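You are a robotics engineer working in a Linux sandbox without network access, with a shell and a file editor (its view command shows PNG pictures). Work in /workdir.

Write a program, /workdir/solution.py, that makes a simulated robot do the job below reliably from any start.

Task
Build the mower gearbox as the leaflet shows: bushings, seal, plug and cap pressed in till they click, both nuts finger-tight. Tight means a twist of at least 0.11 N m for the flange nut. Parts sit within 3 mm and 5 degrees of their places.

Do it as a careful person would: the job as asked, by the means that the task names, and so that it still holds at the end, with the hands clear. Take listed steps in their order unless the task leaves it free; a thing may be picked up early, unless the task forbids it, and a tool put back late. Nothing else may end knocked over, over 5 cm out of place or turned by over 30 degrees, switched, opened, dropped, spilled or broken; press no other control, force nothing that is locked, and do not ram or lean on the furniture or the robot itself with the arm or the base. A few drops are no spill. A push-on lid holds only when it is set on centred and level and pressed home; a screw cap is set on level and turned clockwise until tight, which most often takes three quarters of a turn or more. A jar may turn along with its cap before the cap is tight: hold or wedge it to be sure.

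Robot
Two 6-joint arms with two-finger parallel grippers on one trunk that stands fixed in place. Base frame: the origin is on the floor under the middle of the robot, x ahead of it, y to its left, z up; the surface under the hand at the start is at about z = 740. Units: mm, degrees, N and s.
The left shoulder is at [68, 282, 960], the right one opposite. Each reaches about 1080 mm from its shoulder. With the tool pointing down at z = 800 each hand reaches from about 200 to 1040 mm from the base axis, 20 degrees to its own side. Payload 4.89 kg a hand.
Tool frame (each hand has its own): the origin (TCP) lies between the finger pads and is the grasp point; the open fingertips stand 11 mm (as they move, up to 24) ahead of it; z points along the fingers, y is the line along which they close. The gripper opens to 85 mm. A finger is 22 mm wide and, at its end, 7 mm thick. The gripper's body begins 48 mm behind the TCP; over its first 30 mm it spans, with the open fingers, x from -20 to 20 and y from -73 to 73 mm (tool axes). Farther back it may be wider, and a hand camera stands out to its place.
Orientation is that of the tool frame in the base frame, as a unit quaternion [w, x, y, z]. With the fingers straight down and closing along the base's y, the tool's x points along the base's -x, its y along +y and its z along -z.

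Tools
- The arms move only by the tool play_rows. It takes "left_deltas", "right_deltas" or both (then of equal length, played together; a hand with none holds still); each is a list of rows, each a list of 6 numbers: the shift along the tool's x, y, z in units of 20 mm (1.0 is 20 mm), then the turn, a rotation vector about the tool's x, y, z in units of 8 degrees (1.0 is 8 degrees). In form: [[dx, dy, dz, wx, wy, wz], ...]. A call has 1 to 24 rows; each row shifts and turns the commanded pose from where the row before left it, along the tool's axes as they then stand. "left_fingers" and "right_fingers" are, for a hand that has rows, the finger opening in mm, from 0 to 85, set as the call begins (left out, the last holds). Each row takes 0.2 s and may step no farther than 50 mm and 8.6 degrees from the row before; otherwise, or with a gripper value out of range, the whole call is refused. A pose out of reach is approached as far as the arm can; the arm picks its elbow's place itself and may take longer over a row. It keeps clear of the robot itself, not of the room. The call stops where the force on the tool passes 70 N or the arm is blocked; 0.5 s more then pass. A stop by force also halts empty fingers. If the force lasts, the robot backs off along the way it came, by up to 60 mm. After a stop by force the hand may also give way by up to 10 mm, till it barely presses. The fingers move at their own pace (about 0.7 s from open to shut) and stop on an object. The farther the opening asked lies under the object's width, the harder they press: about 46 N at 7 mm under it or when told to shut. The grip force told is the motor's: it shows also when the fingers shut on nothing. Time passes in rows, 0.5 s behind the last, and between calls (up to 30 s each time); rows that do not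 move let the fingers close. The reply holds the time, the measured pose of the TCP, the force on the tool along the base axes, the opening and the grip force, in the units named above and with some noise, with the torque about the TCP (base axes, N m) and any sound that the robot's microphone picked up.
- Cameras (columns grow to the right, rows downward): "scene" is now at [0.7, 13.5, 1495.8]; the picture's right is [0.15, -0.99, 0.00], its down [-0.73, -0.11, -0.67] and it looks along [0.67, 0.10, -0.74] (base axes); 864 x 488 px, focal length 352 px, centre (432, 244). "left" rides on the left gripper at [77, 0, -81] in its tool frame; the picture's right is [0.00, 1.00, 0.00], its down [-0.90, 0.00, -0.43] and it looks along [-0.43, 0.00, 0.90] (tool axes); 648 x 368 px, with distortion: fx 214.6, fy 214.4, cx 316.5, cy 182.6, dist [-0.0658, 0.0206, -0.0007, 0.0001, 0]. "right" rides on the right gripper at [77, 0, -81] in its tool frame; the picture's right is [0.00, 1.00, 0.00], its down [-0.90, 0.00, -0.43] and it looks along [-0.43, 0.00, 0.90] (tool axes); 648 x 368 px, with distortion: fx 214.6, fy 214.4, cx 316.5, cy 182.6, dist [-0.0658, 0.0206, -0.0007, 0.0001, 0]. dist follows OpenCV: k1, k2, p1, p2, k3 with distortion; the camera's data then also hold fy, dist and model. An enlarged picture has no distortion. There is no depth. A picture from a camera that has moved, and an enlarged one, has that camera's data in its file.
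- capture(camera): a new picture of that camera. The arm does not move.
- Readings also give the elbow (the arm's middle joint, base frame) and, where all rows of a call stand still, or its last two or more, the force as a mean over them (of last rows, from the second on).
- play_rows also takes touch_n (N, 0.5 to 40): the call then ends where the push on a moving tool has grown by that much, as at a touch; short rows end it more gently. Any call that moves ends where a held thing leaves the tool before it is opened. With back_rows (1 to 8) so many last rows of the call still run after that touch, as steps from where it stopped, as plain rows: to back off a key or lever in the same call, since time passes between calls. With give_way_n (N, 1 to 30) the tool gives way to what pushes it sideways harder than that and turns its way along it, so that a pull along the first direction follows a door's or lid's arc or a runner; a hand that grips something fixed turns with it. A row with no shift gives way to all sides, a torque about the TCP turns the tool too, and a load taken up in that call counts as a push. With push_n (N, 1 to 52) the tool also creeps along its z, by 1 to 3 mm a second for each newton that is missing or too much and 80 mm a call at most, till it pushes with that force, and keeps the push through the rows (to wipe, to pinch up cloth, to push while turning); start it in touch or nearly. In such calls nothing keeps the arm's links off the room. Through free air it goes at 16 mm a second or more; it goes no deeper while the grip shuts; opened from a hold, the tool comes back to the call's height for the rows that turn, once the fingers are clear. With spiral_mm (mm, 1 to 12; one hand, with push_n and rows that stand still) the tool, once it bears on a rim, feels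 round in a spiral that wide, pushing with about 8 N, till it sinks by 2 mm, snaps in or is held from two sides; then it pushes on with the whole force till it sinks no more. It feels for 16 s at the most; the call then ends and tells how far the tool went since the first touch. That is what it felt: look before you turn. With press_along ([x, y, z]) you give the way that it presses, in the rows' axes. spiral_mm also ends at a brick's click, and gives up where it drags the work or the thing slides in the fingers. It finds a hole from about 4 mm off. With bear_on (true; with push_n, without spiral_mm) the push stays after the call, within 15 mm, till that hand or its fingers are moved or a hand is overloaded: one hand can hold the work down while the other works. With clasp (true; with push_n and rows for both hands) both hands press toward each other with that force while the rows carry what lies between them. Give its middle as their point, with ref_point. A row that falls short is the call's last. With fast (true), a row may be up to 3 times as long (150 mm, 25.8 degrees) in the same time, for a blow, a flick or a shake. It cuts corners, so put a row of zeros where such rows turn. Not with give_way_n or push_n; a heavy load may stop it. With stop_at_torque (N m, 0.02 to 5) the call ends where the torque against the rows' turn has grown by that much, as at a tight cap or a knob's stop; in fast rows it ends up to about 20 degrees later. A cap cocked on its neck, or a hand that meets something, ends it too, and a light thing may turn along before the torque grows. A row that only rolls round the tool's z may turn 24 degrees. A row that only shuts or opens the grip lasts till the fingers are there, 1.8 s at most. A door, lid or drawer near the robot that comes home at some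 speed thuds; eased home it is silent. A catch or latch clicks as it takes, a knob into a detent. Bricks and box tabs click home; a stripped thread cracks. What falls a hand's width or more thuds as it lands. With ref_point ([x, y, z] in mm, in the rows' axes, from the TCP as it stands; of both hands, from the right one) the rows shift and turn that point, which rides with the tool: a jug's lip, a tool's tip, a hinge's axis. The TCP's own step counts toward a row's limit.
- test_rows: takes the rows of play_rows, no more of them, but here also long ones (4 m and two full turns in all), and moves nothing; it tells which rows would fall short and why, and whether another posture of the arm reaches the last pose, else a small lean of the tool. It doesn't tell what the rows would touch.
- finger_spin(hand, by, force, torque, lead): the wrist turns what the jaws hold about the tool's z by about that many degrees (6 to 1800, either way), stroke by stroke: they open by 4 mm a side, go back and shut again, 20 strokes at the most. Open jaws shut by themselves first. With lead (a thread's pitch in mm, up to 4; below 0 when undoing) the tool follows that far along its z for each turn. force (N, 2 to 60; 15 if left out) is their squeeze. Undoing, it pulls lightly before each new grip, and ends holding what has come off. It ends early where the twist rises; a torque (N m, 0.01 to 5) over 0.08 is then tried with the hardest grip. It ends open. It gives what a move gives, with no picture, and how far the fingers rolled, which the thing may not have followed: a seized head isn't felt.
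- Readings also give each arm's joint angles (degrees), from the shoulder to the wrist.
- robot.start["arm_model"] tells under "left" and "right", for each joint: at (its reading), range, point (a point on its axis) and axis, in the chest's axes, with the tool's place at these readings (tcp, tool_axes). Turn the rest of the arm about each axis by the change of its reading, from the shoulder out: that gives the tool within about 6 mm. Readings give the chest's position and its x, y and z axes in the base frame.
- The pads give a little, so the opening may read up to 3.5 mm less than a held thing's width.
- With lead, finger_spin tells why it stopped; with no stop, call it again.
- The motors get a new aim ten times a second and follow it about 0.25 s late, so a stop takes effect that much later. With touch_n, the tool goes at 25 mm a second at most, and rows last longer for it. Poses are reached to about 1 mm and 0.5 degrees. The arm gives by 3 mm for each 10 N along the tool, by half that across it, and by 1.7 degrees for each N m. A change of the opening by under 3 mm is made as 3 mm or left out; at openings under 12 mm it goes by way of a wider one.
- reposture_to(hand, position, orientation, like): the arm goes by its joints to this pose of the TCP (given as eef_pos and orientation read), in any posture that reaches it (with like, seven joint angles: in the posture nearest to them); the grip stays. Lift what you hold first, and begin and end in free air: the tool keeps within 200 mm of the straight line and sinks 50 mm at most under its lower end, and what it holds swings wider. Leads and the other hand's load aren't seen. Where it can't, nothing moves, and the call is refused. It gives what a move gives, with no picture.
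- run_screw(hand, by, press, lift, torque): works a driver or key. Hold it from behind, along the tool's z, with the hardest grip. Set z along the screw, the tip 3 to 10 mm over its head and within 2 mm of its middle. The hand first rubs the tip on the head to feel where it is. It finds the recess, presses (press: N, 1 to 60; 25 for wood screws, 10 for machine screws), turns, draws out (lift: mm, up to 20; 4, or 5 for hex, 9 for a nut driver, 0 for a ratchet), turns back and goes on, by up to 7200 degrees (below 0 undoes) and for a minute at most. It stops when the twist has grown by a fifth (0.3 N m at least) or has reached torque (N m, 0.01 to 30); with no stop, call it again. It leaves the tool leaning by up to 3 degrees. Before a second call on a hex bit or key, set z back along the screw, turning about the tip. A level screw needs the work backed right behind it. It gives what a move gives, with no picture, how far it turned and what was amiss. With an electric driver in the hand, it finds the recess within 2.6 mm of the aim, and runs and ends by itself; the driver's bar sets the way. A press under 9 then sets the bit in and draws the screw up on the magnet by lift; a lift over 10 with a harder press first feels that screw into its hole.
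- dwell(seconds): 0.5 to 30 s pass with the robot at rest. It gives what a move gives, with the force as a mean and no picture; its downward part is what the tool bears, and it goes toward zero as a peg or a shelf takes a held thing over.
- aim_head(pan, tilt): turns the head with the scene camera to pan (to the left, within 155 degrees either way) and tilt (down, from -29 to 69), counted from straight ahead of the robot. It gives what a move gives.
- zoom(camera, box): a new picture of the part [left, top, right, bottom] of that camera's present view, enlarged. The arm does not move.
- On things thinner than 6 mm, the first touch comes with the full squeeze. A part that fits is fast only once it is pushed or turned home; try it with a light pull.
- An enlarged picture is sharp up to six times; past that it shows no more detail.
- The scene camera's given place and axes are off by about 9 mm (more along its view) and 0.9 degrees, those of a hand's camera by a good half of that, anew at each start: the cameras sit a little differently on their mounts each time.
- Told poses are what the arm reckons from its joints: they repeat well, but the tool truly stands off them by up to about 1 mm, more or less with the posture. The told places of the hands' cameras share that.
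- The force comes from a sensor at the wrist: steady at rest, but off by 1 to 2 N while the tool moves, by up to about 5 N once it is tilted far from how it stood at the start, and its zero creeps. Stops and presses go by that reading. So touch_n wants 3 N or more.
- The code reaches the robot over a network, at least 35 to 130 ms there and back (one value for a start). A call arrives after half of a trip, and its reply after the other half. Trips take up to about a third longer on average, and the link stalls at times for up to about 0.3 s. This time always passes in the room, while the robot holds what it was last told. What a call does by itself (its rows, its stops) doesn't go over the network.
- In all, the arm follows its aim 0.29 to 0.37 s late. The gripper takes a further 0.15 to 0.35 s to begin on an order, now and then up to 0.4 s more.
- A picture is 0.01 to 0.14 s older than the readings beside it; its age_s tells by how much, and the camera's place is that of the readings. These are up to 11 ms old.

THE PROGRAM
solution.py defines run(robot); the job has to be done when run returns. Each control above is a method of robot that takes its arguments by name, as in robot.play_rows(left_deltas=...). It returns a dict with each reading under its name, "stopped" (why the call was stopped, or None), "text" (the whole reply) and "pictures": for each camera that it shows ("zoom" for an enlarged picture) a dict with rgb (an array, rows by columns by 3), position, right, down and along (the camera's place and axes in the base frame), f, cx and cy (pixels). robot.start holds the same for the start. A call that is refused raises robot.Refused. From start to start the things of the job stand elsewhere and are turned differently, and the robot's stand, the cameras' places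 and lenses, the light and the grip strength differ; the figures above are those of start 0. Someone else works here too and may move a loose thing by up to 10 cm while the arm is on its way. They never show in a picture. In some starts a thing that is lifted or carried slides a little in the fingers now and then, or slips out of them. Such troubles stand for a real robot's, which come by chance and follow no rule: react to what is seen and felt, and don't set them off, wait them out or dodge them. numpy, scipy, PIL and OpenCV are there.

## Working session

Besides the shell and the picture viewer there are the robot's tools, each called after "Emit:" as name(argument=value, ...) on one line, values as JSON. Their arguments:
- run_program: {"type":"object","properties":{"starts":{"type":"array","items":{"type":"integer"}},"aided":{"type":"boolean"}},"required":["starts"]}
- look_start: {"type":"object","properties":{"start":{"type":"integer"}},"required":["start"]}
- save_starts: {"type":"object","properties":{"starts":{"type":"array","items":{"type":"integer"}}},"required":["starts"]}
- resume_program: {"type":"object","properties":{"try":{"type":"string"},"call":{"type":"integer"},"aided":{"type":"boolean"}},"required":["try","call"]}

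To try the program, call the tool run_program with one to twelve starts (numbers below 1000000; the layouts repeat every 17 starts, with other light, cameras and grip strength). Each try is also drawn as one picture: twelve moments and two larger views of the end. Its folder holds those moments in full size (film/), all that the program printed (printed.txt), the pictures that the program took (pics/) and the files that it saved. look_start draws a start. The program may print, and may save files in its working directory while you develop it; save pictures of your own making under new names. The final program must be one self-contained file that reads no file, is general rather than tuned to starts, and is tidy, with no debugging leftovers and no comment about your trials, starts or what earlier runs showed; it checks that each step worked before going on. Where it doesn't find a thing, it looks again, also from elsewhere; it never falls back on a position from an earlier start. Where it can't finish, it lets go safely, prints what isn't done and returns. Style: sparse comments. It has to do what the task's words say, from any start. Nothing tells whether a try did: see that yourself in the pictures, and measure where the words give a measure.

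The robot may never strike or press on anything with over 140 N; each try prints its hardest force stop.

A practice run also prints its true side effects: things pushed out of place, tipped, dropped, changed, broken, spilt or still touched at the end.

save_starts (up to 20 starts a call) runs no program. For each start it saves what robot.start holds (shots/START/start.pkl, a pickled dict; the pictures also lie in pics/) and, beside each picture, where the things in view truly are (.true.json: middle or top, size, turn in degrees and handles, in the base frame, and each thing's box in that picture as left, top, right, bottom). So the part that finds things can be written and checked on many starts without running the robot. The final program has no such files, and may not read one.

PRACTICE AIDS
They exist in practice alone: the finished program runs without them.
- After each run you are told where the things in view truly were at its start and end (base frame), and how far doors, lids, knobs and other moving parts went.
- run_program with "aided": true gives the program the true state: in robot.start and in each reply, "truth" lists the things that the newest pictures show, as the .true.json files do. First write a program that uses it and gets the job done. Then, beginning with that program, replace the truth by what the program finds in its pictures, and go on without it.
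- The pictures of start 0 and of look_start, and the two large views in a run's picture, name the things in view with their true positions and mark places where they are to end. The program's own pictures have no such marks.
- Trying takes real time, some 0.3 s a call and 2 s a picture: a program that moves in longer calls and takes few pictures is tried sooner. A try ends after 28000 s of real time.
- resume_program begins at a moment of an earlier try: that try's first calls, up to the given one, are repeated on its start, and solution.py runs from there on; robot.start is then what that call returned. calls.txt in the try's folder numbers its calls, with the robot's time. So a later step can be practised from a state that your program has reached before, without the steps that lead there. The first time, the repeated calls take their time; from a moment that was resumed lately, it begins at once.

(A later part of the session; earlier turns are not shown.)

```bash
cd /workdir/dev; cat src/40_hand.py src/50_bench.py
```

```text
# ---------------------------------------------------------------- arms

STILL = [0.0] * 6
STIFFNESS = 2.5
SPAN = 880.0


class Rig:
    """The robot and its latest readings."""

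    def __init__(self, robot):
        self.robot, self.reply, self.clicked = robot, robot.start, False
        self.hands = [Hand(self, "left", 1), Hand(self, "right", -1)]

    def call(self, control, **arguments):
        try:
            reply = getattr(self.robot, control)(**arguments)
        except self.robot.Refused as refusal:
            self.reply = self.robot.dwell(seconds=0.5)
            raise Trouble(f"{control} was refused: {refusal}")
        self.clicked |= any(row.startswith("heard") and ("snap" in row or "click" in row) for row in reply["text"].splitlines())
        if "left_eef_pos" in reply:
            self.reply = reply
            for hand in self.hands:
                if hand.load:
                    hand.load.T = hand.pose @ hand.hold
        return reply

    def play(self, rows, fingers=None, **options):
        """Plays the rows of one or both hands; tells why they were stopped, if they were."""
        count = max(map(len, rows.values()))
        for first in range(0, count, 24):
            arguments = dict(options)
            for hand, own in rows.items():
                arguments[f"{hand.name}_deltas"] = (own + [STILL] * (count - len(own)))[first:first + 24]
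                if fingers is not None:
                    arguments[f"{hand.name}_fingers"] = float(np.clip(fingers, 0, 85))
            stopped = self.call("play_rows", **arguments)["stopped"]
            if stopped:
                return stopped
        return None

    def go(self, paths, fingers=None):
        """Moves hands through free air; a path is a list of poses, each perhaps with its mm a row."""
        stopped = self.play({hand: hand.rows([*path, None]) for hand, path in paths.items()}, fingers)
        astray = [hand.name for hand in paths if hand.settle() > 12]
        if stopped or astray:
            raise Trouble(f"a move ended early: {stopped or astray}")


class Hand:
    def __init__(self, rig, name, side):
        self.rig, self.name, self.side = rig, name, side
        start = rig.robot.start
        self.lens = start["pictures"][name]
        self.mount = inv(self.pose) @ told_pose(self.lens)
        self.shoulder = np.add(start["chest position"], start["arm_model"][name]["point"][0])
        self.aim, self.camera = self.pose, Camera()
        self.load, self.hold, self.grasp, self.width, self.misses = None, None, None, 0.0, 0
        self.seeming, self.clarity = None, 0.0

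    def read(self, key):
        return self.rig.reply[f"{self.name}_{key}"]

    @property
    def pose(self):
        T = move(*self.read("eef_pos"))
        T[:3, :3] = Rotation.from_quat(np.roll(self.read("orientation"), -1)).as_matrix()
        return T

    @property
    def opening(self):
        return self.read("gripper_width")

    def plane(self, T):
        """The direction in which the arm stretches out to reach this pose, and its wrist's place."""
        wrist = apply(T, [0, 0, -242]) - self.shoulder
        return bearing(wrist) + self.side * np.degrees(np.arcsin(127 / max(norm(wrist[:2]), 128))), wrist

    def roll(self, T):
        return wrap(heading(T @ DOWN) - self.plane(T)[0])

    def stretch(self, T):
        """The distance that upper arm and forearm, 817 mm together, have to span."""
        angle, wrist = self.plane(T)
        across = turn(z=angle)[:3, 1]
        link = np.cross(T[:3, 2], across)
        joint = wrist - 100 * link / norm(link)
        return norm(joint - across * (joint @ across)) if norm(link) > 0.45 else 1000.0

    def reaches(self, T, spare=0.0):
        return 250 < self.stretch(T) < 797 - spare and abs(self.roll(T)) < 163

    def spans(self, points, spare=0.0):
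        """Whether the hand can work straight down at these points of the bench."""
        return norm(points[..., :2] - self.shoulder[:2], axis=-1) < SPAN - spare

    def between(self, start, goal, step=45.0):
        """Poses that lead to the goal; the wrist turns the way that avoids its stop."""
        yaws = [self.roll(T) + self.plane(T)[0] for T in (start, goal)]
        tilts = [gap(turn(z=yaw) @ DOWN, T)[3:] for yaw, T in zip(yaws, (start, goal))]
        shift, swing = goal[:3, 3] - start[:3, 3], np.hypot(yaws[1] - yaws[0], norm(tilts[1] - tilts[0]))
        count = int(max(1, np.ceil(norm(shift) / step), np.ceil(swing / min(7.6, step))))
        for t in np.arange(1, count + 1) / count:
            T = tool(start[:3, 3] + t * shift, yaws[0] + t * (yaws[1] - yaws[0]))
            T = T @ turn(*(tilts[0] + t * (tilts[1] - tilts[0])))
            yield move(*turn(z=self.plane(T)[0])[:3, 0] * -np.clip(self.stretch(T) - 802, 0, 60)) @ T

    def rows(self, path):
        """Rows from the present aim along a path; None in it is a pause."""
        rows = []
        for leg in path:
            if leg is None:
                rows.append(STILL)
                continue
            for T in self.between(self.aim, *(leg if isinstance(leg, tuple) else [leg])):
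                for left in range(int(norm(T[:3, 3] - self.aim[:3, 3]) / 49) + 1, 0, -1):
                    row = gap(self.aim, T) / left
                    rows.append((row / [20, 20, 20, 8, 8, 8]).tolist())
                    self.aim = self.aim @ screw(row)
        return rows

    def settle(self):
        """Brings the reckoned aim nearer to the measured pose and tells how far they were apart."""
        off = gap(self.aim, self.pose)
        self.aim = self.aim @ screw(off * np.repeat([1 if norm(off[:3]) > 1 else 0.35, 1 if norm(off[3:]) > 0.5 else 0.35], 3))
        return norm(off[:3]) + norm(off[3:])

    def go(self, *path, fingers=None):
        self.rig.go({self: path}, fingers)

    def blockers(self):
        fingers = Thing(Shape("fingers", [], boxes=gripper_boxes(self.opening + 1.2)[3:]), self.pose)
        return [fingers, self.load] if self.load else [fingers]

    def lowest(self, T):
        """The height of the lowest point of the hand and its load at this pose."""
        points = [corners(b) for opening in (20, 85) for b in gripper_boxes(opening)]
        if self.load:
            points.append(apply(self.hold, self.load.shape.skin))
        return apply(T, np.vstack(points))[:, 2].min()

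    def grip(self, opening):
        if self.rig.play({self: [STILL] * 2}, opening):
            self.rig.play({self: [STILL] * 2})
        self.settle()

    def lower(self, goal, force, beyond=6.0, step=3.0):
        """Goes down to beyond the goal unless pushed back that hard; returns the height left over the goal."""
        stopped = self.rig.play({self: self.rows([(above(goal, -beyond), step), None, None])}, touch_n=force)
        left = self.pose[2, 3] - goal[2, 3]
        if stopped:
            self.aim = above(goal, left)
        note("lower", left, gap(goal, self.pose))
        return left

    def press(self, force, count=12, **options):
        """Pushes straight down with this force."""
        if lean(self.aim @ DOWN) > 2:
            options["press_along"] = (-self.aim[2, :3]).tolist()
        self.rig.play({self: [STILL] * count}, push_n=force, **options)
        self.aim = above(self.pose, 0 if "spiral_mm" in options else -self.read("ft_force")[2] / STIFFNESS)

    def lookouts(self, point, yaw, distance, pitch=0.0, slant=0.0):
        """Poses whose camera sees the point from that far, slant degrees off the fingers' direction.

        Each leans a little more toward the shoulder than the one before.
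        """
        ray = turn(y=-slant)[:3, 2] * distance
        T = tool((0, 0, 0), yaw, pitch) @ move(*-(self.mount @ self.camera.fix)[:3, 3] - ray)
        axis = turn(z=bearing(point - self.shoulder))[:3, 1]
        return filter(self.reaches, (move(*point) @ turn(*-tilt * axis) @ T for tilt in range(0, 50, 4)))

    def zoom(self, box):
        picture = self.rig.call("zoom", camera=self.name, box=[float(b) for b in box])["pictures"]["zoom"]
        view = View(picture, self.camera, self.blockers())
        # The camera's told place and the tool's differ by a little; the tool's is the one that counts.
        view.told[:3, 3] = self.pose[:3, 3] - view.told[:3, :3] @ inv(self.mount)[:3, 3]
        return view

    def snap(self, points, margin=4.0):
        """An enlarged picture of these points and a margin (mm) round them."""
        q = apply(inv(self.pose @ self.mount @ self.camera.fix), np.reshape(points, (-1, 3)))
        lens, xy = self.lens, q[:, :2] / np.maximum(q[:, 2:], 20)
        r2 = np.minimum((xy ** 2).sum(1, keepdims=True), 3)
        uv = lens["f"] * xy * (1 + lens["dist"][0] * r2 + lens["dist"][1] * r2 ** 2) + (lens["cx"], lens["cy"])
        size = np.array(lens["rgb"].shape[1::-1])
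        need = np.ptp(uv, axis=0) + 2 * margin * lens["f"] / np.median(q[:, 2])
        half = size / 2 * np.clip((need / size).max(), 1 / 6, 1)
        middle = np.clip((uv.min(0) + uv.max(0)) / 2, half, size - half)
        return self.zoom([*middle - half, *middle + half])



# ---------------------------------------------------------------- the bench

LOW, HIGH = np.array([330.0, -620.0]), np.array([1190.0, 760.0])
CELL = 4.0
USUAL = {INPUT: 0.55, OUTPUT: 0.65, CLUSTER: 0.68, DOWEL: 0.68}
USUAL_FALLEN = {INPUT: 0.42, OUTPUT: 0.48, DOWEL: 0.5, NUT: 0.56, CLUSTER: 0.6}
LEDGES = {RACK: (18,), CASE: (12, 24), COVER: (33,)}
ROUGH = (3, 3, 6, 0.3, 0.3, 3)


def usual(thing):
    """The support that such a thing has as a rule."""
    return USUAL_FALLEN.get(thing.shape, 0.7) if thing.fallen else USUAL.get(thing.shape, 0.85)


def showing(views, thing):
    ends = apply(thing.T, [(0, 0, 0), (0, 0, min(thing.shape.height, 56))])
    return [view for view in views if view.shows(view.project(ends)).all()]


def make_out(top, views, shape, z=0.0):
    """The places where a large thing may stand as (support, thing), the likeliest first."""
    found = []
    for score, guess in top.find(shape, stances(shape, z), 5):
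        own = [view for view in views if view.shows(view.project(guess.middle))]
        for view in sorted(own, key=lambda view: -len(view.trace(guess)[0]))[:2]:
            thing = Thing(shape, guess.T)
            spot(thing, view, 20, slack=ROUGH, swing=4)
            support = fit_ends(thing, view, ROUGH)
            thing.T = move(*thing.place[:2], guess.place[2]) @ turn(z=heading(thing.T))
            found.append((score + support, support, thing))
    return [hit[1:] for hit in sorted(found, key=lambda hit: -hit[0])]


def gone(thing, views, others):
    """Whether the views would show the thing if it were still there, and do not."""
    own = [view for view in showing(views, thing) if len(view.trace(thing, others)[0]) > 0.5 * len(thing.edges(view.eye)[0])]
    supports = [fit(Thing(thing.shape, thing.T), [view], STANDING, (2.5, 1.5, 1.2, 1), others) for view in own]
    wood, seen = bare(own, thing.place + ring(thing.shape.radius / 3, 0)[:, :3])
    return bool(own) and max(supports) < 0.55 * usual(thing) and wood.sum() > 0.6 * seen.sum()


def overlap(a, b):
    """Whether two things would stand in each other."""
    small, large = sorted((a, b), key=lambda thing: thing.shape.radius)
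    if norm(a.middle[:2] - b.middle[:2]) > large.shape.radius + large.shape.height:
        return False
    hull = cv2.convexHull(np.float32(large.skin()[:, :2]))
    return cv2.pointPolygonTest(hull, tuple(map(float, small.middle[:2])), True) > -0.6 * small.shape.radius


def alike(a, b):
    return a.shape is b.shape and a.fallen == b.fallen and overlap(a, b)


def paint(grid, points, margin, value, low=LOW):
    """Sets the cells that lie under the points' hull, grown by the margin."""
    hull = cv2.convexHull(np.int32((points[:, 1::-1] - low[::-1]) / CELL + 0.5))
    cv2.fillConvexPoly(grid, hull, value)
    cv2.polylines(grid, [hull], True, value, max(1, round(2 * margin / CELL)))
    return grid


class Bench:
    """What stands where, as far as the cameras have seen."""

    def __init__(self):
        self.loose, self.wrong, self.rack = [], [], None
        self.cells = np.dstack(np.meshgrid(*(np.arange(a, b, CELL) for a, b in zip(LOW, HIGH)), [BENCH], indexing="ij"))
        self.covered, self.wood, self.sure, self.clutter = np.zeros((4, *self.cells.shape[:2]), "u1")
        self.strangers = np.zeros((0, 3))

    def learn_wood(self, views):
        tints = [view.tint(self.cells)[view.shows(view.project(self.cells))] for view in views]
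        views[0].camera.wood = np.median(np.vstack(tints), axis=0)[:2]

    def chart(self, views, known):
        """Maps what else covers the wood, and takes it to be the taller the wider it is."""
        wood, seen = bare(views, self.cells, known)
        self.wood[seen], self.covered[seen] = wood[seen], ~wood[seen]
        for thing in known:
            paint(self.covered, thing.skin(), 6 + thing.shape.height / 5, 0)
        taken = cv2.medianBlur(self.covered, 3) & (np.cumsum(self.wood, axis=0) > 12)
        depth = CELL * cv2.distanceTransform(taken, cv2.DIST_L2, 3)
        count = np.cumsum(taken, axis=0)
        run = CELL * (count - np.maximum.accumulate(count * (1 - taken), axis=0))
        large = cv2.dilate(np.uint8(depth > 45), np.ones((31, 31))) > 0
        height = np.minimum(12 + 2.2 * np.where(large, run, depth), 270) * (depth > CELL)
        sparse = np.indices(height.shape).sum(0) % 3 == 0
        self.strangers = np.vstack([self.cells[(height > z) & (sparse | (depth < 12))] + (0, 0, z + 10)
                                    for z in range(10, 270, 20)])

    def free_places(self, thing, known, margin):
        """Where on the bench the thing could stand, turned as it is, with this much room all round."""
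        free = self.sure.copy()
        free[cv2.medianBlur(self.covered, 3) > 0] = 0
        for other in known:
            paint(free, other.skin(), 2, 0)
        size = int((thing.shape.radius + margin) / CELL) + 1
        stamp = paint(np.zeros((2 * size + 1,) * 2, "u1"), thing.skin(), margin, 1, thing.place[:2] - size * CELL)
        return self.cells[::3, ::3][cv2.erode(free, stamp, borderValue=0)[::3, ::3] > 0]

    def foot(self, camera, place):
        """The height at which a thing stands there: a hole of the rack takes it 6 mm over the bench."""
        holes = apply(self.rack.T, [(x, y, 0) for x, y in RACK_HOLES])
        return camera.bench + 6 * (norm(holes[:, :2] - place[:2], axis=1).min() < 6)

    def on_wood(self, thing, views):
        """The share of bare wood round a thing."""
        if overlap(thing, self.rack):
            return float(thing.place[2] > self.rack.place[2] + 3)
        wood, seen = bare(views, thing.place + ring(thing.shape.radius + 7, 0)[:, :3])
        return wood.sum() / max(seen.sum(), 1)

    def suspects(self, views, shapes, low, high, known):
        """Things of these shapes that the views of one camera may show, each with its merit."""
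        camera, out = views[0].camera, []
        top = TopView(views, low, high, 1.0, camera.bench)
        for shape in shapes:
            found = top.find(shape, stances(shape), 25)
            if shape in (INPUT, IDLER, OUTPUT, DOWEL):
                found += [hit for hit in top.find(shape, stances(shape, 6), 25) if overlap(hit[1], self.rack)]
            for _, thing in found:
                own = showing(views, thing)
                if not own or abs(thing.place[2] - self.foot(camera, thing.place)) > 1:
                    continue
                doubt = 0.3 * max(off_colour(thing, own) - 0.7, 0) + max(0.85 - self.on_wood(thing, own), 0)
                if doubt > 0.5 or any(overlap(thing, other) for other in known):
                    continue
                racked = thing.place[2] > camera.bench + 3
                fits = [Thing(shape, thing.T) for _ in own]
                support = np.mean([fit(t, [view], (1, 1, 0.7, 0.005, 0.005, 5), (1.5, 1.2, 1)) for t, view in zip(fits, own)])
                doubt += 0.1 * max(np.ptp([t.place[:2] for t in fits], axis=0).max() - 1, 0)
                doubt += {IDLER: 0.3 * (not racked), DOWEL: 0.4 * racked}.get(shape, 0)
                out.append((support / usual(thing) - doubt, thing))
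        return out

    def strays(self, views, shape, low, high, known):
        """Places where a part may have come down, on the bench or on a large thing, each with its merit."""
        bench, res, out = views[0].camera.bench, 1.0 if shape.size < 20 else 1.5, []
        floors = [(low, high, 0, known)]
        for large in known:
            for z in LEDGES.get(large.shape, ()):
                plan = large.skin()[:, :2]
                patch = np.maximum(plan.min(0) - shape.size, low), np.minimum(plan.max(0) + shape.size, high)
                floors.append((*patch, round(large.place[2] - bench + z), [t for t in known if t.shape in KIT]))
        for low, high, z, ignore in floors:
            if (high - low).min() < 2 * shape.size:
                continue
            top = TopView(views, low, high, res, bench + z, ignore)
            for tilt in (0, *RESTS[shape]):
                for _, thing in top.find(shape, stances(shape, 0, tilt, res), 4 if z else 8):
                    own = showing(views, thing)
                    if not own:
                        continue
                    support = np.mean([fit_level(Thing(shape, thing.T), [view], LYING, (2, 1.5, 1.2, 1)) for view in own])
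                    cell = np.clip(np.int32((thing.middle[:2] - LOW) / CELL), 0, np.array(self.clutter.shape) - 1)
                    doubt = 0.3 * max(off_colour(thing, own) - 1, 0) + 0.5 * self.clutter[tuple(cell)] + 0.2 * bool(z)
                    out.append((support / usual(thing) - doubt, thing))
        return out

    def admit(self, suspects, wanted):
        """Takes the likeliest suspects as the wanted things."""
        wanted = list(wanted)
        suspects = [(merit - 0.25 * sum(alike(thing, other) for other in self.wrong), thing) for merit, thing in suspects]
        for merit, thing in sorted(suspects, key=lambda hit: -hit[0] + 0.4 * (hit[1].shape is DOWEL)):
            if merit > 0.55 and thing.shape in wanted and not any(overlap(thing, other) for other in self.loose):
                wanted.remove(thing.shape)
                self.loose.append(thing)
```

```bash
cd /workdir/dev; cat src/60_worker.py
```

```text
# ---------------------------------------------------------------- finding and handling things

# Height of the fingertips over the thing's foot; width there; the turns of the hand that suit it.
Grip = namedtuple("Grip", "tip width every phase x squeeze", defaults=(0, 0, 0, 10))
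GRIPS = {
    CASE: Grip(6, 76, 180), COVER: Grip(15, 76, 180), BUSHING: Grip(6.5, 22), INPUT: Grip(32, 15),
    IDLER: Grip(30, 9.9), CLUSTER: Grip(15, 26.7, 30, 15), OUTPUT: Grip(52, 9.9), DOWEL: Grip(13, 10),
    NUT: Grip(3.5, 13.8, 60), PLUG: Grip(9, 16), SEAL: Grip(1.8, 24.2, squeeze=3.4), PULLEY: Grip(1.2, 47.8),
    CAP: Grip(2.5, 18),
}
BY_THE_BOSS = Grip(35, 24.8, x=BORES[1])
Plan = namedtuple("Plan", "merit thing hand grip yaw pitch opening")
PITCHES = (0, 12, 24, 36)
CRUISE = 118.0
NEAR_SPANS = (1.5, 1.2, 0.8, 0.5, 0.3)


def grasp_pose(thing, grip, yaw, pitch=0.0):
    """A tilted finger takes a low thing near its lower corner."""
    aside = -np.clip(pitch / 3, -5, 5) * (thing.shape.height < 20)
    tip = max(grip.tip, 1.2 + (11 - abs(aside)) * abs(np.sin(np.radians(pitch))))
    if grip.every:
        yaw += wrap(heading(thing.T) + grip.phase - yaw, grip.every)
    return tool(apply(thing.T, (grip.x, 0, tip)), yaw, pitch) @ move(-aside, 0, -fingertip(grip.width))


def planned_hold(plan):
    return inv(grasp_pose(plan.thing, plan.grip, plan.yaw, plan.pitch)) @ plan.thing.T


class Mover:
    """Brings the hands and their cameras to places, clear of what is known to stand on the bench."""

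    def __init__(self, robot):
        self.rig, self.bench = Rig(robot), Bench()
        self.hands = self.rig.hands
        self.case, self.built = None, {}

    def things(self, *without):
        things = self.case, self.bench.rack, *self.bench.loose, *self.built.values()
        return [thing for thing in things if thing is not None and thing not in without]

    def cloud(self, place, *without):
        """Points on everything near a place."""
        points = np.vstack([self.bench.strangers] + [thing.skin() for thing in self.things(*without)])
        return points[norm(points[:, :2] - place[:2], axis=1) < 280]

    def home(self, hand):
        return tool((400, 520 * hand.side, BENCH + 270), 0)

    def parked(self, hand):
        return norm(hand.aim[:3, 3] - self.home(hand)[:3, 3]) < 30

    def hand_for(self, point):
        return max(self.hands, key=lambda h: (h.spans(point), not self.parked(h), -norm(point - h.shoulder)))

    def leeway(self, hand, way):
        """How far the hand and its load keep from tall strangers along the way, 15 mm at the most."""
        tall, least = self.bench.strangers[self.bench.strangers[:, 2] > BENCH + CRUISE - 30], 15.0
        for T in (T for a, b in zip(way, way[1:]) for T in hand.between(a, b)):
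            least = min(least, clearance(T, 85, tall))
            if hand.load:
                foot = (T @ hand.hold)[:3, 3]
                beside = tall[tall[:, 2] > foot[2] - 15, :2] - foot[:2]
                least = min(least, norm(beside, axis=1).min(initial=999) - hand.load.shape.radius)
        return least

    def route(self, hand, goal):
        """Up over the parts, across and down to the goal; tall things are passed on the robot's side."""
        if norm(goal[:2, 3] - hand.aim[:2, 3]) < 5 and norm(gap(hand.aim, goal)[3:]) < 4:
            return [(goal, 25)]
        ends = [above(T, max(hand.camera.bench + CRUISE - hand.lowest(T), 0)) for T in (hand.aim, goal)]
        ways = [ends] + [[ends[0], *(move(min(x - T[0, 3], 0)) @ T for T in ends), ends[1]] for x in (720, 560)]
        way = max(ways, key=lambda way: self.leeway(hand, way))
        path = [(way[0], 30)] * bool(way[0][2, 3] > hand.aim[2, 3] + 3) + way[1:]
        return path + [None, (goal, 20)] * bool(way[-1][2, 3] > goal[2, 3])

    def park(self, hand):
        if not self.parked(hand):
            hand.go(*self.route(hand, self.home(hand)))

    def travel(self, hand, goal, fingers=None):
        self.park(self.hands[hand.side > 0])
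        hand.go(*self.route(hand, goal), fingers=fingers)

    def look_at(self, hand, point, yaw, distance, pitch=0.0, slant=0.0, fingers=None):
        """Brings the camera over a point, or as near to that as reach and room allow."""
        cloud = self.cloud(point, hand.load)
        for aside, farther in product((0, 45, -45, 90, -90), (0, 40, 90)):
            for T in hand.lookouts(point, yaw + aside, distance + farther, pitch, slant):
                if hand.lowest(T) > hand.camera.bench + CRUISE and clearance(T, 85, cloud) > 20:
                    return self.travel(hand, T, fingers)
        raise Trouble("there is no place to look from")


class Finder(Mover):
    """Keeps track of where things are; doubt is a thing whose place has to be looked at again."""

    def __init__(self, robot):
        super().__init__(robot)
        self.doubt, self.scans = None, 0

    def casting(self):
        """The topmost casting of the gearbox."""
        return next((thing for thing in self.built.values() if thing.shape is COVER), self.case)

    def shift_gearbox(self, T):
        """Moves the whole gearbox so that its topmost casting has this pose."""
        shift = T @ inv(self.casting().T)
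        for thing in (self.case, *self.built.values()):
            thing.T = shift @ thing.T

    def scan(self):
        """Both cameras go over the bench, each time a little aside of before; returns the views of each."""
        for hand in self.hands:
            self.park(hand)
        groups, shift = [[] for _ in self.hands], (0, 55, -55)[self.scans % 3]
        self.scans += 1
        for y, order in ((130, 1), (-130, -1)):
            for x, distance in ((470, 320), (645, 320), (820, 320), (1000, 390))[::order]:
                points = [np.array([x - abs(shift), 70 + 260 * hand.side + y + shift, BENCH]) for hand in self.hands]
                self.rig.go({hand: [next(hand.lookouts(p, 0, distance, 0, 10))] for hand, p in zip(self.hands, points)})
                for views, hand, p in zip(groups, self.hands, points):
                    views.append(hand.snap([p + (a, b, 0) for a in (-125, 125 + 30 * (x > 900)) for b in (-170, 170)], 0))
        return groups

    def calibrate(self, hand, candidates):
        """Corrects the hand's camera on the first of these castings that proves to be one."""
        for thing in candidates:
            base, views = hand.plane(tool(thing.place, 0))[0], []
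            for yaw, *how in ((-110, 270, 0, 12), (-50, 300, -20, 24), (0, 250, 0, 0), (110, 270, 0, 12), (110, 250, 20, 8)):
                self.look_at(hand, thing.middle, base + yaw, *how)
                views.append(hand.snap(thing.skin(), 12))
            support = calibrate(Thing(thing.shape, thing.T), views)
            note("calibrated", hand.name, thing.shape.name, support, gap(np.eye(4), hand.camera.fix), hand.camera.bench, hand.camera.grey)
            if support > 0.55:
                return
            hand.camera.reset()
        raise Trouble("the castings were not found")

    def feel_bench(self, hand):
        """Touches a free place with shut fingers, which tells the height of the bench and so of the camera."""
        places = self.bench.free_places(Thing(PULLEY, self.case.T), self.things(), 30)
        for place in sorted(places[hand.spans(places, 70)], key=lambda p: norm(p - self.case.place))[:1]:
            goal = tool((*place[:2], hand.camera.bench + fingertip(0)), hand.plane(tool(place, 0))[0])
            self.travel(hand, above(goal, 12), 0)
            hand.lower(goal, 4, 8)
            hand.press(6, 4)
            rise = hand.pose[2, 3] - goal[2, 3]
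            hand.go((above(goal, 25), 10))
            note("bench", hand.name, rise, hand.camera.bench + rise)
            if abs(rise) < 4.5:
                hand.camera.bench += rise
                hand.camera.fix = inv(hand.mount) @ move(z=-rise) @ hand.mount @ hand.camera.fix

    def explore(self):
        """Finds the castings, corrects both cameras on them, and then makes out the other things."""
        groups = self.scan()
        views = sum(groups, [])

        def large_things():
            top = TopView(views, LOW, HIGH, 3.0, BENCH)
            found = [[thing for _, thing in make_out(top, views, shape)] for shape in (CASE, COVER, RACK)]
            if not all(found):
                raise Trouble("the castings were not found")
            self.case, self.bench.loose, self.bench.rack = found[0][0], found[1][:1], found[2][0]
            for own in groups:
                self.bench.learn_wood(own)
            return found

        cases, covers, _ = large_things()
        self.bench.chart(views, self.things())
        for hand in self.hands:
            self.calibrate(hand, sorted((cases[0], covers[0]), key=lambda t: norm(t.place - hand.shoulder)))
        large_things()
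        self.take_stock(groups, LOW, HIGH)
        paint(self.bench.sure, np.vstack([thing.skin() for thing in self.things()]), 60, 1)
        for hand in self.hands[::-1]:
            self.feel_bench(hand)

    def take_stock(self, groups, low, high):
        """Finds the small parts that are missing and charts the rest of what the views show."""
        have = [thing.shape for thing in self.things() + [hand.load for hand in self.hands if hand.load]]
        wanted = [shape for shape in KIT for _ in range(KIT[shape][0] - have.count(shape))]
        castings, suspects = [thing for thing in self.things() if thing.shape in (CASE, COVER)], []
        for views in groups * bool(wanted):
            eyes = np.array([view.eye[:2] for view in views])
            patch = np.maximum(low, eyes.min(0) - 230), np.minimum(high, eyes.max(0) + (340, 230))
            suspects += self.bench.suspects(views, dict.fromkeys(wanted), *patch, castings)
        self.bench.admit(suspects, wanted)
        self.bench.chart(sum(groups, []), self.things())
        note("stock", [(t.shape.name, t.place.round().tolist()) for t in self.bench.loose if t.shape in wanted], "of", len(wanted))

    def look_again(self, everywhere):
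        """Brings what is known up to date round the doubted thing, or all over the bench."""
        if everywhere:
            groups, low, high = self.scan(), LOW, HIGH
        else:
            place, views = self.doubt.place, []
            hand = max(self.hands, key=lambda h: (h.spans(place, -60), not h.load, -norm(place - h.shoulder)))
            for aside in (-70, 70):
                point = np.array([place[0], place[1] + aside, BENCH])
                self.look_at(hand, point, 0, 330, 0, 6)
                views.append(hand.snap([point + (a, b, 0) for a in (-135, 135) for b in (-170, 170)], 0))
            groups, low, high = [views], place[:2] - 220, place[:2] + 220
        views, casting, doubted, self.doubt = sum(groups, []), self.casting(), self.doubt, None
        for thing in (casting, self.bench.rack, *self.bench.loose):
            if any(thing is hand.load for hand in self.hands):
                continue
            if not (thing is doubted and thing.shape not in KIT or gone(thing, views, self.things())):
                continue
            note("gone", thing.shape.name, thing.place)
            if thing.shape in KIT:
                self.bench.loose.remove(thing)
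                continue
            top = TopView(views, low, high, 3.0, BENCH)
            for support, seen in make_out(top, views, thing.shape, thing.place[2] - BENCH)[:1]:
                note("large", support, seen.place, heading(seen.T))
                if support > 0.5 and thing is casting:
                    flipped = bool(self.built) and abs(wrap(heading(seen.T) - heading(thing.T))) > 90
                    self.shift_gearbox(seen.T @ turn(z=180 * flipped))
                elif support > 0.5:
                    thing.T = seen.T
        self.take_stock(groups, low, high)

    def lost(self, thing):
        """Notes that a thing is not where it was thought to be."""
        self.doubt = thing
        if thing.shape in KIT and thing in self.bench.loose:
            self.bench.loose.remove(thing)
            self.bench.wrong.append(thing)
        return Trouble(f"the {thing.shape.name} is not where it was")

    def inspect(self, hand, thing, yaw, fingers=None):
        """Measures a loose thing from above."""
        large = thing.shape not in KIT
        self.look_at(hand, apply(thing.T, (0, 0, min(thing.shape.height, 50))), yaw, 235, 0, 6 * large, fingers)
        view, others = hand.snap(thing.skin(), 14), self.things(thing)
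        seen = Thing(thing.shape, above(thing.T, self.bench.foot(hand.camera, thing.place) - thing.place[2]))
        support = spot(seen, view, 10, others, swing=8 if large else 180)
        if large:
            support = fit_ends(seen, view)
        doubt = 0 if large else 0.12 * max(off_colour(seen, [view]) - 1.5, 0)
        note("inspect", thing.shape.name, support, seen.place - thing.place, doubt)
        show("inspect", view, [seen], others)
        if support - doubt < 0.55:
            raise self.lost(thing)
        thing.T = seen.T

    def measure_gearbox(self, hand):
        casting, view = self.casting(), hand.snap(self.case.skin(), 16)
        seen = Thing(casting.shape, above(casting.T, hand.camera.bench - self.case.place[2]))
        start, others = seen.T, self.things(casting, self.case)
        support = spot(seen, view, 22, others, (2, 2, 0.4, 0.005, 0.005, 3), 8)
        if not self.built:
            support = fit_ends(seen, view)
        note("case", support, gap(start, seen.T), seen.place)
        show("case", view, [seen], others)
        if support < 0.5:
            raise self.lost(casting)
        self.shift_gearbox(above(seen.T, start[2, 3] - seen.place[2]))


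class Handler(Finder):
    """Takes things up and puts them down."""

    def holder(self):
        return next((hand for hand in self.hands if hand.load), None)

    def grasps(self, thing, pitch, grip):
        """The ways to take a thing with room for the hand, the best first."""
        cloud, plans = self.cloud(thing.place, thing), []
        if thing.shape not in KIT:
            skin = thing.shape.skin
            jutting = (skin[:, 2] > grip.tip + 4) & (np.abs(skin[:, 0] - grip.x) > 20)
            cloud = np.vstack([cloud, apply(thing.T, skin[jutting])])
        body = np.vstack([corners(b) for b in gripper_boxes(85)[:3]])
        yaws = heading(thing.T) + grip.phase + np.arange(0, 360, grip.every or 15)
        for hand, yaw, pitch in product(self.hands, yaws, {pitch, -pitch}):
            T = grasp_pose(thing, grip, yaw, pitch)
            if not (hand.reaches(T) and hand.reaches(above(T, 100), -12)) or apply(T, body)[:, 2].min() < BENCH + 15:
                continue
            for spare in (18, 9):
                opening = min(grip.width + spare, 85)
                room = clearance(T, opening, cloud)
                if room > 3.5:
                    merit = min(room, 14) + spare / 3 - abs(hand.roll(T)) / 25 - hand.stretch(T) / 100 - self.parked(hand)
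                    plans.append(Plan(merit, thing, hand, grip, yaw, pitch, opening))
                    break
        return sorted(plans, key=lambda plan: -plan.merit)

    def take(self, plan):
        _, thing, hand, grip, yaw, pitch, opening = plan
        note("plan", thing.shape.name, hand.name, plan.merit, yaw, pitch, opening, thing.place)
        self.inspect(hand, thing, yaw, opening)
        goal = grasp_pose(thing, grip, yaw, pitch)
        self.travel(hand, above(goal, thing.place[2] + thing.shape.height + 8 - hand.lowest(goal)))
        seen, view = Thing(thing.shape, thing.T), hand.snap(thing.skin(), 6)
        support = fit(seen, [view], STANDING, (2, 1.5, 1, 0.6, 0.4), self.things(thing))
        note("second", support, gap(goal, move(*seen.place - thing.place) @ goal)[:3])
        show("second", view, [seen], self.things(thing))
        if support < 0.35 or norm(seen.place - thing.place) > 3:
            raise self.lost(thing)
        if hand.lower(goal, 10, 0, 5) > 2.5:
            self.doubt = thing
            raise Trouble(f"something is in the way of the {thing.shape.name}")
        asked = max(grip.width - grip.squeeze, 0)
        hand.grip(asked)
        note("gripped", hand.opening, hand.read("grip_force"), hand.read("ft_force"), gap(goal, hand.pose))
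        if not max(grip.width - 4, asked + 0.7) < hand.opening < grip.width + 2.5:
            hand.grip(opening)
            raise self.lost(thing)
        hand.load, hand.grasp, hand.width, hand.misses = thing, grip, hand.opening, 0
        hand.hold = inv(hand.pose) @ thing.T
        hand.hold[1, 3] -= apply(hand.hold, (grip.x, 0, grip.tip))[1]
        if grip.every:
            hand.hold = hand.hold @ turn(z=wrap(heading(hand.pose @ DOWN) - heading(thing.T) - grip.phase, grip.every))
        if thing in self.bench.loose:
            self.bench.loose.remove(thing)
        thing.T = hand.pose @ hand.hold
        self.learn_load(hand)

    def sight_load(self, hand):
        """A picture of the load, and a frame where the fingers pinch it, in the load's own axes."""
        view = hand.snap(hand.load.skin(), 12)
        view.blockers.remove(hand.load)
        return view, inv(hand.hold) @ move(*apply(hand.hold, (hand.grasp.x, 0, hand.grasp.tip + 4)))

    def learn_load(self, hand):
        """Notes how the load looks while its place in the fingers is still known."""
        (view, frame), seen = self.sight_load(hand), Thing(hand.load.shape, hand.load.T)
        groups = [[seen.T @ frame @ move(y=y) @ inv(frame)] for y in (0, -0.9, 0.9)]
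        hand.clarity = fit_best(seen, view, groups, (1, 1, 1, 0.7, 0.2, 3), NEAR_SPANS, self.things(hand.load), frame)
        hand.seeming = inv(hand.pose) @ seen.T
        note("learn", seen.shape.name, hand.clarity, gap(hand.load.T @ frame, seen.T @ frame))
        show("learn", view, [seen])
        if hand.clarity < 0.42:
            hand.seeming = hand.hold
        elif seen.shape in KIT:
            hand.hold = hand.hold @ turn(z=heading(inv(hand.hold) @ hand.seeming))

    def measure_load(self, hand):
        """Sees whether the load has slid or tipped in the fingers since the last look."""
        shape, (view, frame) = hand.load.shape, self.sight_load(hand)
        before = hand.pose @ hand.seeming @ frame

        def slid(xs=(0,), zs=(0,), tilts=(0,)):
            return [before @ move(x, 0, z) @ turn(y=a) @ inv(frame) for x, z, a in product(xs, zs, tilts)]

        seen, tipped = Thing(shape, None), Thing(shape, None)
        groups = [slid(), slid(zs=np.arange(-8, 18, 0.8)), slid(xs=np.arange(-10, 10, 0.7))]
        support = fit_best(seen, view, groups, (2, 0.3, 2, 0.1, 0.005, 2), NEAR_SPANS, frame=frame)
        groups = [[seen.T]] + [slid(zs=np.arange(-2, 9, 1.5), tilts=s * np.arange(3, 25, 3)) for s in (1, -1)]
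        better = fit_best(tipped, view, groups, (2, 0.3, 2, 0.1, 4, 2), NEAR_SPANS, frame=frame)
        tilt = abs(gap(before, tipped.T @ frame)[4])
        note("load", shape.name, support, gap(before, seen.T @ frame), better - support, gap(before, tipped.T @ frame))
        if better > max(support + 0.02 + tilt / 100, 0.58) and tilt > 0.8 + 90 / max(shape.height, 2 * shape.radius):
            seen, support = tipped, better
        show("load", view, [seen])
        if support < 0.42:
            raise Trouble(f"the {shape.name} is not seen in the fingers")
        # The distance from the camera is uncertain; within that much a slide is taken to be straight down.
        change = gap(before, seen.T @ frame)
        ray, down = apply(inv(before), view.eye)[::2], -before[2, :3:2]
        along = np.linalg.solve(np.c_[ray / norm(ray), down], change[:3:2])[0]
        limit = 100 / (shape.radius + shape.height)
        x, z = change[:3:2] - ray / norm(ray) * np.clip(along, -limit, limit)
        spin = heading(inv(hand.seeming) @ inv(hand.pose) @ seen.T) * (shape in KIT)
        slide = frame @ move(x, 0, z) @ turn(y=change[4]) @ inv(frame) @ turn(z=spin)
        note("slide", x, z, change[4], spin)
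        hand.hold, hand.seeming = hand.hold @ slide, hand.seeming @ slide
        hand.load.T = hand.pose @ hand.hold

    def release(self, hand):
        thing, hand.load = hand.load, None
        hand.grip(hand.opening + 9)
        return thing

    def burden(self, places):
        """How awkward the loose parts would be to bring to the case if it stood at each of these places."""
        ears = apply(self.case.T, [(x, y, 0) for x, y in STUDS + DOWEL_HOLES]) - self.case.place
        able = np.array([hand.spans(places[:, None] + ears, 10).all(1) for hand in self.hands])
        total = 99.0 * ~able.any(0)
        for thing in self.bench.loose:
            costs = [[0 if hand.spans(thing.place) else 0.3 if hand.spans(thing.place, -100) else 1] for hand in self.hands]
            total += np.where(able, costs, 1).min(0)
        return total

    def places_for(self, thing):
        """Free places where the hands can get at the thing, the best first."""
        rated = []
        for crowding, margin in enumerate((45, 30, 18)):
            places = self.bench.free_places(thing, self.things(thing), margin)
            costs = self.burden(places) if thing is self.case else sum(3 * ~hand.spans(places, 50) for hand in self.hands)
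            rated += zip(costs + crowding + norm(places[:, :2] - thing.place[:2], axis=1) / 400, places)
        return [place for cost, place in sorted(rated, key=lambda pair: pair[0])[:60] if cost < 99]

    def landing(self, hand, thing, hold, places):
        """Where this hand can stand the thing, if anywhere."""
        for place in places:
            T = move(*place[:2], hand.camera.bench) @ turn(z=heading(thing.T))
            if hand.reaches(T @ inv(hold)) and clearance(T @ inv(hold), 85, self.cloud(place, thing)) > 4:
                return T
        return None

    def take_to_move(self, things):
        """Takes up one of these things in any way that lets it be stood at a handier place."""
        places = {thing: self.places_for(thing) for thing in things}
        for pitch, thing in product(PITCHES, things):
            for grip in [GRIPS[thing.shape]] + [BY_THE_BOSS] * (thing.shape is COVER):
                for plan in self.grasps(thing, pitch, grip):
                    if self.landing(plan.hand, thing, planned_hold(plan), places[thing]) is not None:
                        return self.take(plan)
        self.doubt = things[0]
        raise Trouble(f"the {things[0].shape.name} cannot be got at")

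    def put_down(self, hand):
        thing = hand.load
        T = self.landing(hand, thing, hand.hold, self.places_for(thing))
        if T is None:
            raise Trouble(f"there is no place for the {thing.shape.name}")
        note("put down", thing.shape.name, T[:3, 3])
        self.travel(hand, above(T @ inv(hand.hold), 30))
        with suppress(Trouble):
            self.measure_load(hand)
        goal = T @ inv(hand.hold)
        hand.go((above(goal, 22), 8), (above(goal, 8), 8))
        if hand.lower(goal, 6, 12) > 5:
            paint(self.bench.sure, apply(T, thing.shape.skin), 10, 0)
            raise Trouble(f"something is in the way of the {thing.shape.name}")
        self.release(hand).T = T
        if thing is not self.case:
            self.bench.loose.append(thing)
        hand.go((above(hand.aim, thing.shape.height - hand.grasp.tip + 10), 12))
```

```bash
cd /workdir/dev; cat src/70_job.py
```

```text
# ---------------------------------------------------------------- the gearbox

# Where a part's foot ends up in the case. Then heights over that place: where it can first touch,
# under which it is surely in, and where teeth or flats that do not match would stop it.
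Seat = namedtuple("Seat", "shape x y z entry inside mesh", defaults=(None,))
LEAFLET = [
    *(Seat(BUSHING, x, 0, 4.3, 7.7, 5.3) for x in BORES),
    Seat(INPUT, BORES[0], 0, 3.5, 12.5, 2.5),
    Seat(IDLER, BORES[1], 0, 3.5, 12.5, 2.5),
    Seat(CLUSTER, BORES[1], 0, 16, 42.5, 2.5, 10.7),
    Seat(OUTPUT, BORES[2], 0, 3.5, 19.5, 2.5, 19.5),
    *(Seat(DOWEL, x, y, 13, 11, 2.5) for x, y in DOWEL_HOLES),
    Seat(COVER, 0, 0, 24, 47, 2.5),
    *(Seat(NUT, x, y, 57, 14, 9.3) for x, y in STUDS),
    Seat(PLUG, BORES[1], 0, 61, 8, 5),
    Seat(SEAL, BORES[2], 0, 69, 22.2, 16),
    Seat(PULLEY, BORES[0], 0, 69, 25.8, 2.5, 13.5),
    Seat(CAP, BORES[0], 0, 84.5, 10.3, 6),
]
PRESSED = (BUSHING, PLUG, SEAL, CAP)
MATES = {CLUSTER: INPUT, OUTPUT: CLUSTER, PULLEY: INPUT}
TWIST, LEAD, THREAD = 0.17, 1.25, 7.4
ATTEMPTS = 9


class Builder(Handler):
    def __init__(self, robot):
        super().__init__(robot)
        self.done = []

    def seat_pose(self, seat, yaw=0.0):
        return self.case.T @ move(seat.x, seat.y, seat.z) @ turn(z=yaw)

    def mate(self, seat):
        return next((other for other in self.built if other.shape is MATES.get(seat.shape)), None)

    def phase(self, seat):
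        """A turn in the case that lets a part go on, and after how many degrees the next one comes."""
        if seat.shape not in MATES:
            return 0, 360 if seat.shape is COVER else 15
        mate = heading(inv(self.case.T) @ self.built[self.mate(seat)].T)
        return (mate, 60) if seat.shape is PULLEY else ((180 - wrap(mate, 30) * 12) / 26, 360 / 26)

    def seatings(self, hand, seat, hold):
        """The turns in the case with which this hand can fit the part, the best first."""
        cloud, found = self.cloud(self.case.place), []
        first, every = self.phase(seat)
        for yaw in first + np.arange(0, 359, every):
            T = self.seat_pose(seat, yaw) @ inv(hold)
            if hand.reaches(T) and hand.reaches(above(T, CRUISE - seat.z), -10):
                room = clearance(above(T, 3), min(GRIPS[seat.shape].width + 9, 85), cloud)
                across = abs(wrap(heading(T @ DOWN) - heading(self.case.T), 180))
                found.append((min(room, 8) - across / 30 - abs(hand.roll(T)) / 60, room, yaw))
        return [yaw for _, room, yaw in sorted(found, reverse=True) if room > 0.5]

    def bring_case(self):
        """Moves the case to where the hands can work on it, if it stands too awkwardly."""
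        if not self.holder():
            places = np.array([self.case.place, *self.places_for(self.case)[:1]])
            burden = self.burden(places)
            note("burden", burden, places)
            if burden[0] < burden[-1] + 2.5:
                return
            self.take_to_move([self.case])
        self.put_down(self.holder())

    def fetch(self, seat):
        """Takes up a part for the seat, if possible so that the same hand can fit it."""
        if not any(thing.shape is seat.shape for thing in self.bench.loose):
            self.look_again(True)
        things = [thing for thing in self.bench.loose if thing.shape is seat.shape]
        if not things:
            raise Trouble(f"the {seat.shape.name} was not found")
        things.sort(key=lambda thing: norm(thing.place - self.case.place))
        for pitch, thing in product(PITCHES, things):
            for plan in self.grasps(thing, pitch, GRIPS[seat.shape]):
                if self.seatings(plan.hand, seat, planned_hold(plan)):
                    return self.take(plan)
        return self.take_to_move(things)

    def supply(self, seat):
        """A hand that holds a part so that it can fit it; a part that is held badly is put down and taken anew."""
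        for _ in range(3):
            if not self.holder():
                self.fetch(seat)
            hand = self.holder()
            if hand.grasp is GRIPS[seat.shape] and hand.misses < 2 and self.seatings(hand, seat, hand.hold):
                return hand
            self.put_down(hand)
        raise Trouble(f"the {seat.shape.name} cannot be brought to its place")

    def hover(self, hand, T):
        """A pose at the height of this one from which the camera sees the gearbox past the load."""
        eye, middle, poses = (T @ hand.mount)[:3, 3], apply(self.case.T, (0, 0, 24)), []
        sideways = sorted((135, -135), key=lambda y: hand.stretch(T @ move(y=-y)))
        for slant, aside in product((12, 18, 5), sideways if hand.load.shape is COVER else [0]):
            ray = (T @ turn(y=-slant))[:3, 2]
            seen = eye + ray * (middle[2] - eye[2]) / ray[2] + aside * T[:3, 1]
            poses.append(move(*(middle - seen)[:2]) @ T)
        return next((P for P in poses if hand.reaches(P, -10) and self.leeway(hand, [T, P]) > 10), T)

    def work_in(self, hand, seat, goal):
        """Lowers the load into its seat, feeling for the hole and the teeth; returns the height that is left."""
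        left, twists = hand.lower(goal, 6 if seat.shape in (NUT, SEAL) else 8), [0.5, -0.25, 0.5]
        while left > seat.inside:
            if seat.mesh and abs(left - seat.mesh) < 3.5:
                if not twists:
                    break
                goal = goal @ hand.hold @ turn(z=twists.pop(0) * self.phase(seat)[1]) @ inv(hand.hold)
                hand.go((above(hand.aim, 5), 5), (above(goal, left + 5), 5))
                left = hand.lower(goal, 8)
                continue
            before = left
            for options in (dict(count=5), dict(spiral_mm=3)):
                if left > max(before - 1.5, seat.inside):
                    hand.press(12, **options)
                    left = hand.pose[2, 3] - goal[2, 3]
                    note("spiral" if "spiral_mm" in options else "push", left, gap(goal, hand.pose))
            goal = move(*hand.pose[:2, 3] - goal[:2, 3]) @ goal
            if left > before - 1.5:
                break
        return left

    def insert(self, hand, seat):
        yaw = self.seatings(hand, seat, hand.hold)[0]

        def seated(height=0.0):
            return above(self.seat_pose(seat, yaw) @ inv(hand.hold), height)

        self.travel(hand, self.hover(hand, seated(CRUISE - seat.z)))
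        hand.misses += 1
        self.measure_load(hand)
        self.measure_gearbox(hand)
        if not any(abs(wrap(other - yaw)) < 1 for other in self.seatings(hand, seat, hand.hold)):
            raise Trouble(f"the {seat.shape.name} cannot be fitted as it is held")
        self.travel(hand, seated(seat.entry + 18))
        self.measure_load(hand)
        hand.go((seated(seat.entry + 14), 6), (seated(seat.entry + 4), 6))
        left = self.work_in(hand, seat, seated())
        if not -4.5 < left <= seat.inside:
            raise Trouble(f"the {seat.shape.name} did not go in")
        self.shift_gearbox(move(*(hand.load.place - self.seat_pose(seat)[:3, 3])[:2]) @ self.casting().T)
        thing = self.built[seat] = self.release(hand)
        thing.T = above(self.seat_pose(seat, heading(inv(self.case.T) @ thing.T)), THREAD * (seat.shape is NUT))

    def upright(self, hand, thing, height, opening, yaws):
        """The fingers straight down on a fitted part's axis, turned as little as room allows."""
        cloud, point = self.cloud(thing.place, thing), apply(thing.T, (0, 0, height + fingertip(opening)))
        poses = [tool(point, yaw) for yaw in sorted(yaws, key=lambda yaw: abs(wrap(yaw - heading(hand.aim @ DOWN))))]
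        poses = [T for T in poses if hand.reaches(T, -8)]
        if not poses:
            raise Trouble(f"the {thing.shape.name} is out of reach")
        return max(poses, key=lambda T: min(clearance(T, opening, cloud), 1))

    def press_home(self, seat):
        """Presses with the fingertips, for the seal astride its shaft, till the part clicks."""
        thing, opening = self.built[seat], 12.5 * (seat.shape is SEAL)
        hand = self.hand_for(thing.place)
        top = self.upright(hand, thing, seat.shape.height, opening, heading(hand.aim @ DOWN) + np.arange(0, 360, 15))
        self.travel(hand, above(top, seat.inside + 4))
        hand.grip(opening)
        hand.lower(top, 4)
        for force, count in ((50, 12), (52, 20)):
            hand.press(force, count)
            left = hand.pose[2, 3] - top[2, 3]
            note("press", seat.shape.name, left, self.rig.clicked)
            if self.rig.clicked:
                break
        if self.rig.play({hand: hand.rows([(above(top, 8), 10), None])}, 2 * opening):
            hand.aim = hand.pose
        hand.settle()
        if not self.rig.clicked:
            raise Trouble(f"the {seat.shape.name} did not click")

    def tighten(self, seat):
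        """Runs the nut down, the fingers following it, till the wrist feels the twist."""
        nut, grip, stopped = self.built[seat], GRIPS[NUT], None
        hand = self.hand_for(nut.place)
        pose = self.upright(hand, nut, grip.tip + 0.5, grip.width, heading(nut.T) + np.arange(0, 360, 60))
        self.travel(hand, pose, grip.width + 9)
        over, bottom = pose[2, 3] - nut.place[2], self.seat_pose(seat)[2, 3]
        for _ in range(11):
            nut.T = above(nut.T, -min(LEAD * 300 / 360, nut.place[2] - bottom))
            reply = self.rig.call("finger_spin", hand=hand.name, by=300, force=20, torque=TWIST, lead=LEAD)
            stopped = reply["stopped"]
            hand.aim = hand.pose
            note("spin", nut.place[2] - bottom, nut.place[2] + over - hand.pose[2, 3], [k for k in reply if k[:4] not in ("left", "righ")])
            if stopped:
                break
            if abs(nut.place[2] + over - hand.aim[2, 3]) > 1:
                hand.go(above(hand.aim, nut.place[2] + over - hand.aim[2, 3]))
        hand.grip(grip.width + 9)
        if "torque asked" not in (stopped or "") or nut.place[2] > bottom + 2.5:
            raise Trouble("the nut did not come tight")
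        nut.T = self.seat_pose(seat)

    def check(self, seat):
        """Sees that a part is in its place and how it is turned there."""
        thing = self.built[seat]
        hand = self.hand_for(thing.place)
        for aside in (0, 80):
            self.look_at(hand, apply(thing.T, (0, 0, seat.shape.height)), heading(hand.aim @ DOWN) + aside, 180, 0, 18)
            self.measure_gearbox(hand)
            seen, view, others = Thing(seat.shape, thing.T), hand.snap(thing.skin(), 6), self.things(thing)
            fit(seen, [view], (0.6, 0.6, 1, 0.1, 0.1, 3), (2, 1.5, 1), others)
            support = fit_best(seen, view, phases(seen), (0.6, 0.6, 1, 0.1, 0.1, 3), (1, 0.7, 0.5, 0.3), others)
            note("verify", seat.shape.name, support, gap(thing.T, seen.T))
            show("verify", view, [seen], others)
            if support > 0.42 and norm(seen.place - thing.place) < 3:
                thing.T = thing.T @ turn(z=heading(inv(thing.T) @ seen.T))
                return
        if seat not in self.done:
            del self.built[seat]
            raise self.lost(thing)

    def install(self, seat):
        if seat in self.built:
            self.check(seat)
        else:
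            if self.mate(seat) and not self.holder():
                self.check(self.mate(seat))
            hand = self.supply(seat)
            self.rig.clicked = False
            self.insert(hand, seat)
        if seat.shape in PRESSED:
            self.press_home(seat)
        elif seat.shape is NUT:
            self.tighten(seat)
        else:
            self.check(seat)
        self.done.append(seat)

    def recover(self, looks):
        """Takes up the state that a failed step has left; returns how often it has looked round by now."""
        for hand in self.hands:
            hand.aim = hand.pose
            if not hand.load and not self.parked(hand):
                hand.grip(hand.opening + 6)
        hand = self.holder()
        if hand and not self.still_held(hand):
            thing, hand.load = hand.load, None
            note("dropped", thing.shape.name, thing.place)
            thing.T = move(*thing.place[:2], hand.camera.bench) @ turn(z=heading(thing.T))
            self.bench.loose += [thing] * (thing.shape is COVER)
            self.doubt = thing
        if self.doubt is None:
            return looks
        self.look_again(looks % 2 == 1)
        return looks + 1

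    def still_held(self, hand):
        if hand.opening < hand.width - 4:
            return False
        try:
            self.measure_load(hand)
        except Trouble:
            return hand.opening > hand.width - 1
        return True

    def persist(self, step, *arguments):
        """Repeats a step till it has worked."""
        looks = 0
        for attempt in range(ATTEMPTS):
            try:
                if attempt:
                    looks = self.recover(looks)
                return step(*arguments)
            except Trouble as trouble:
                note("TROUBLE", trouble)
                if attempt == ATTEMPTS - 1:
                    raise

    def withdraw(self):
        """Puts down what is still held and takes the hands away."""
        if self.holder():
            self.put_down(self.holder())
        for hand in self.hands:
            self.park(hand)


def run(robot):
    builder = Builder(robot)
    try:
        builder.persist(builder.explore)
        builder.persist(builder.bring_case)
        for seat in LEAFLET:
            builder.persist(builder.install, seat)
        print("The gearbox is built.")
    except Trouble as trouble:
        print(f"Stopped: {trouble}. Not done:", ", ".join(seat.shape.name for seat in LEAFLET if seat not in builder.done))
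    try:
        builder.persist(builder.withdraw)
    except Trouble as trouble:
        print(f"The hands are not clear: {trouble}.")
```

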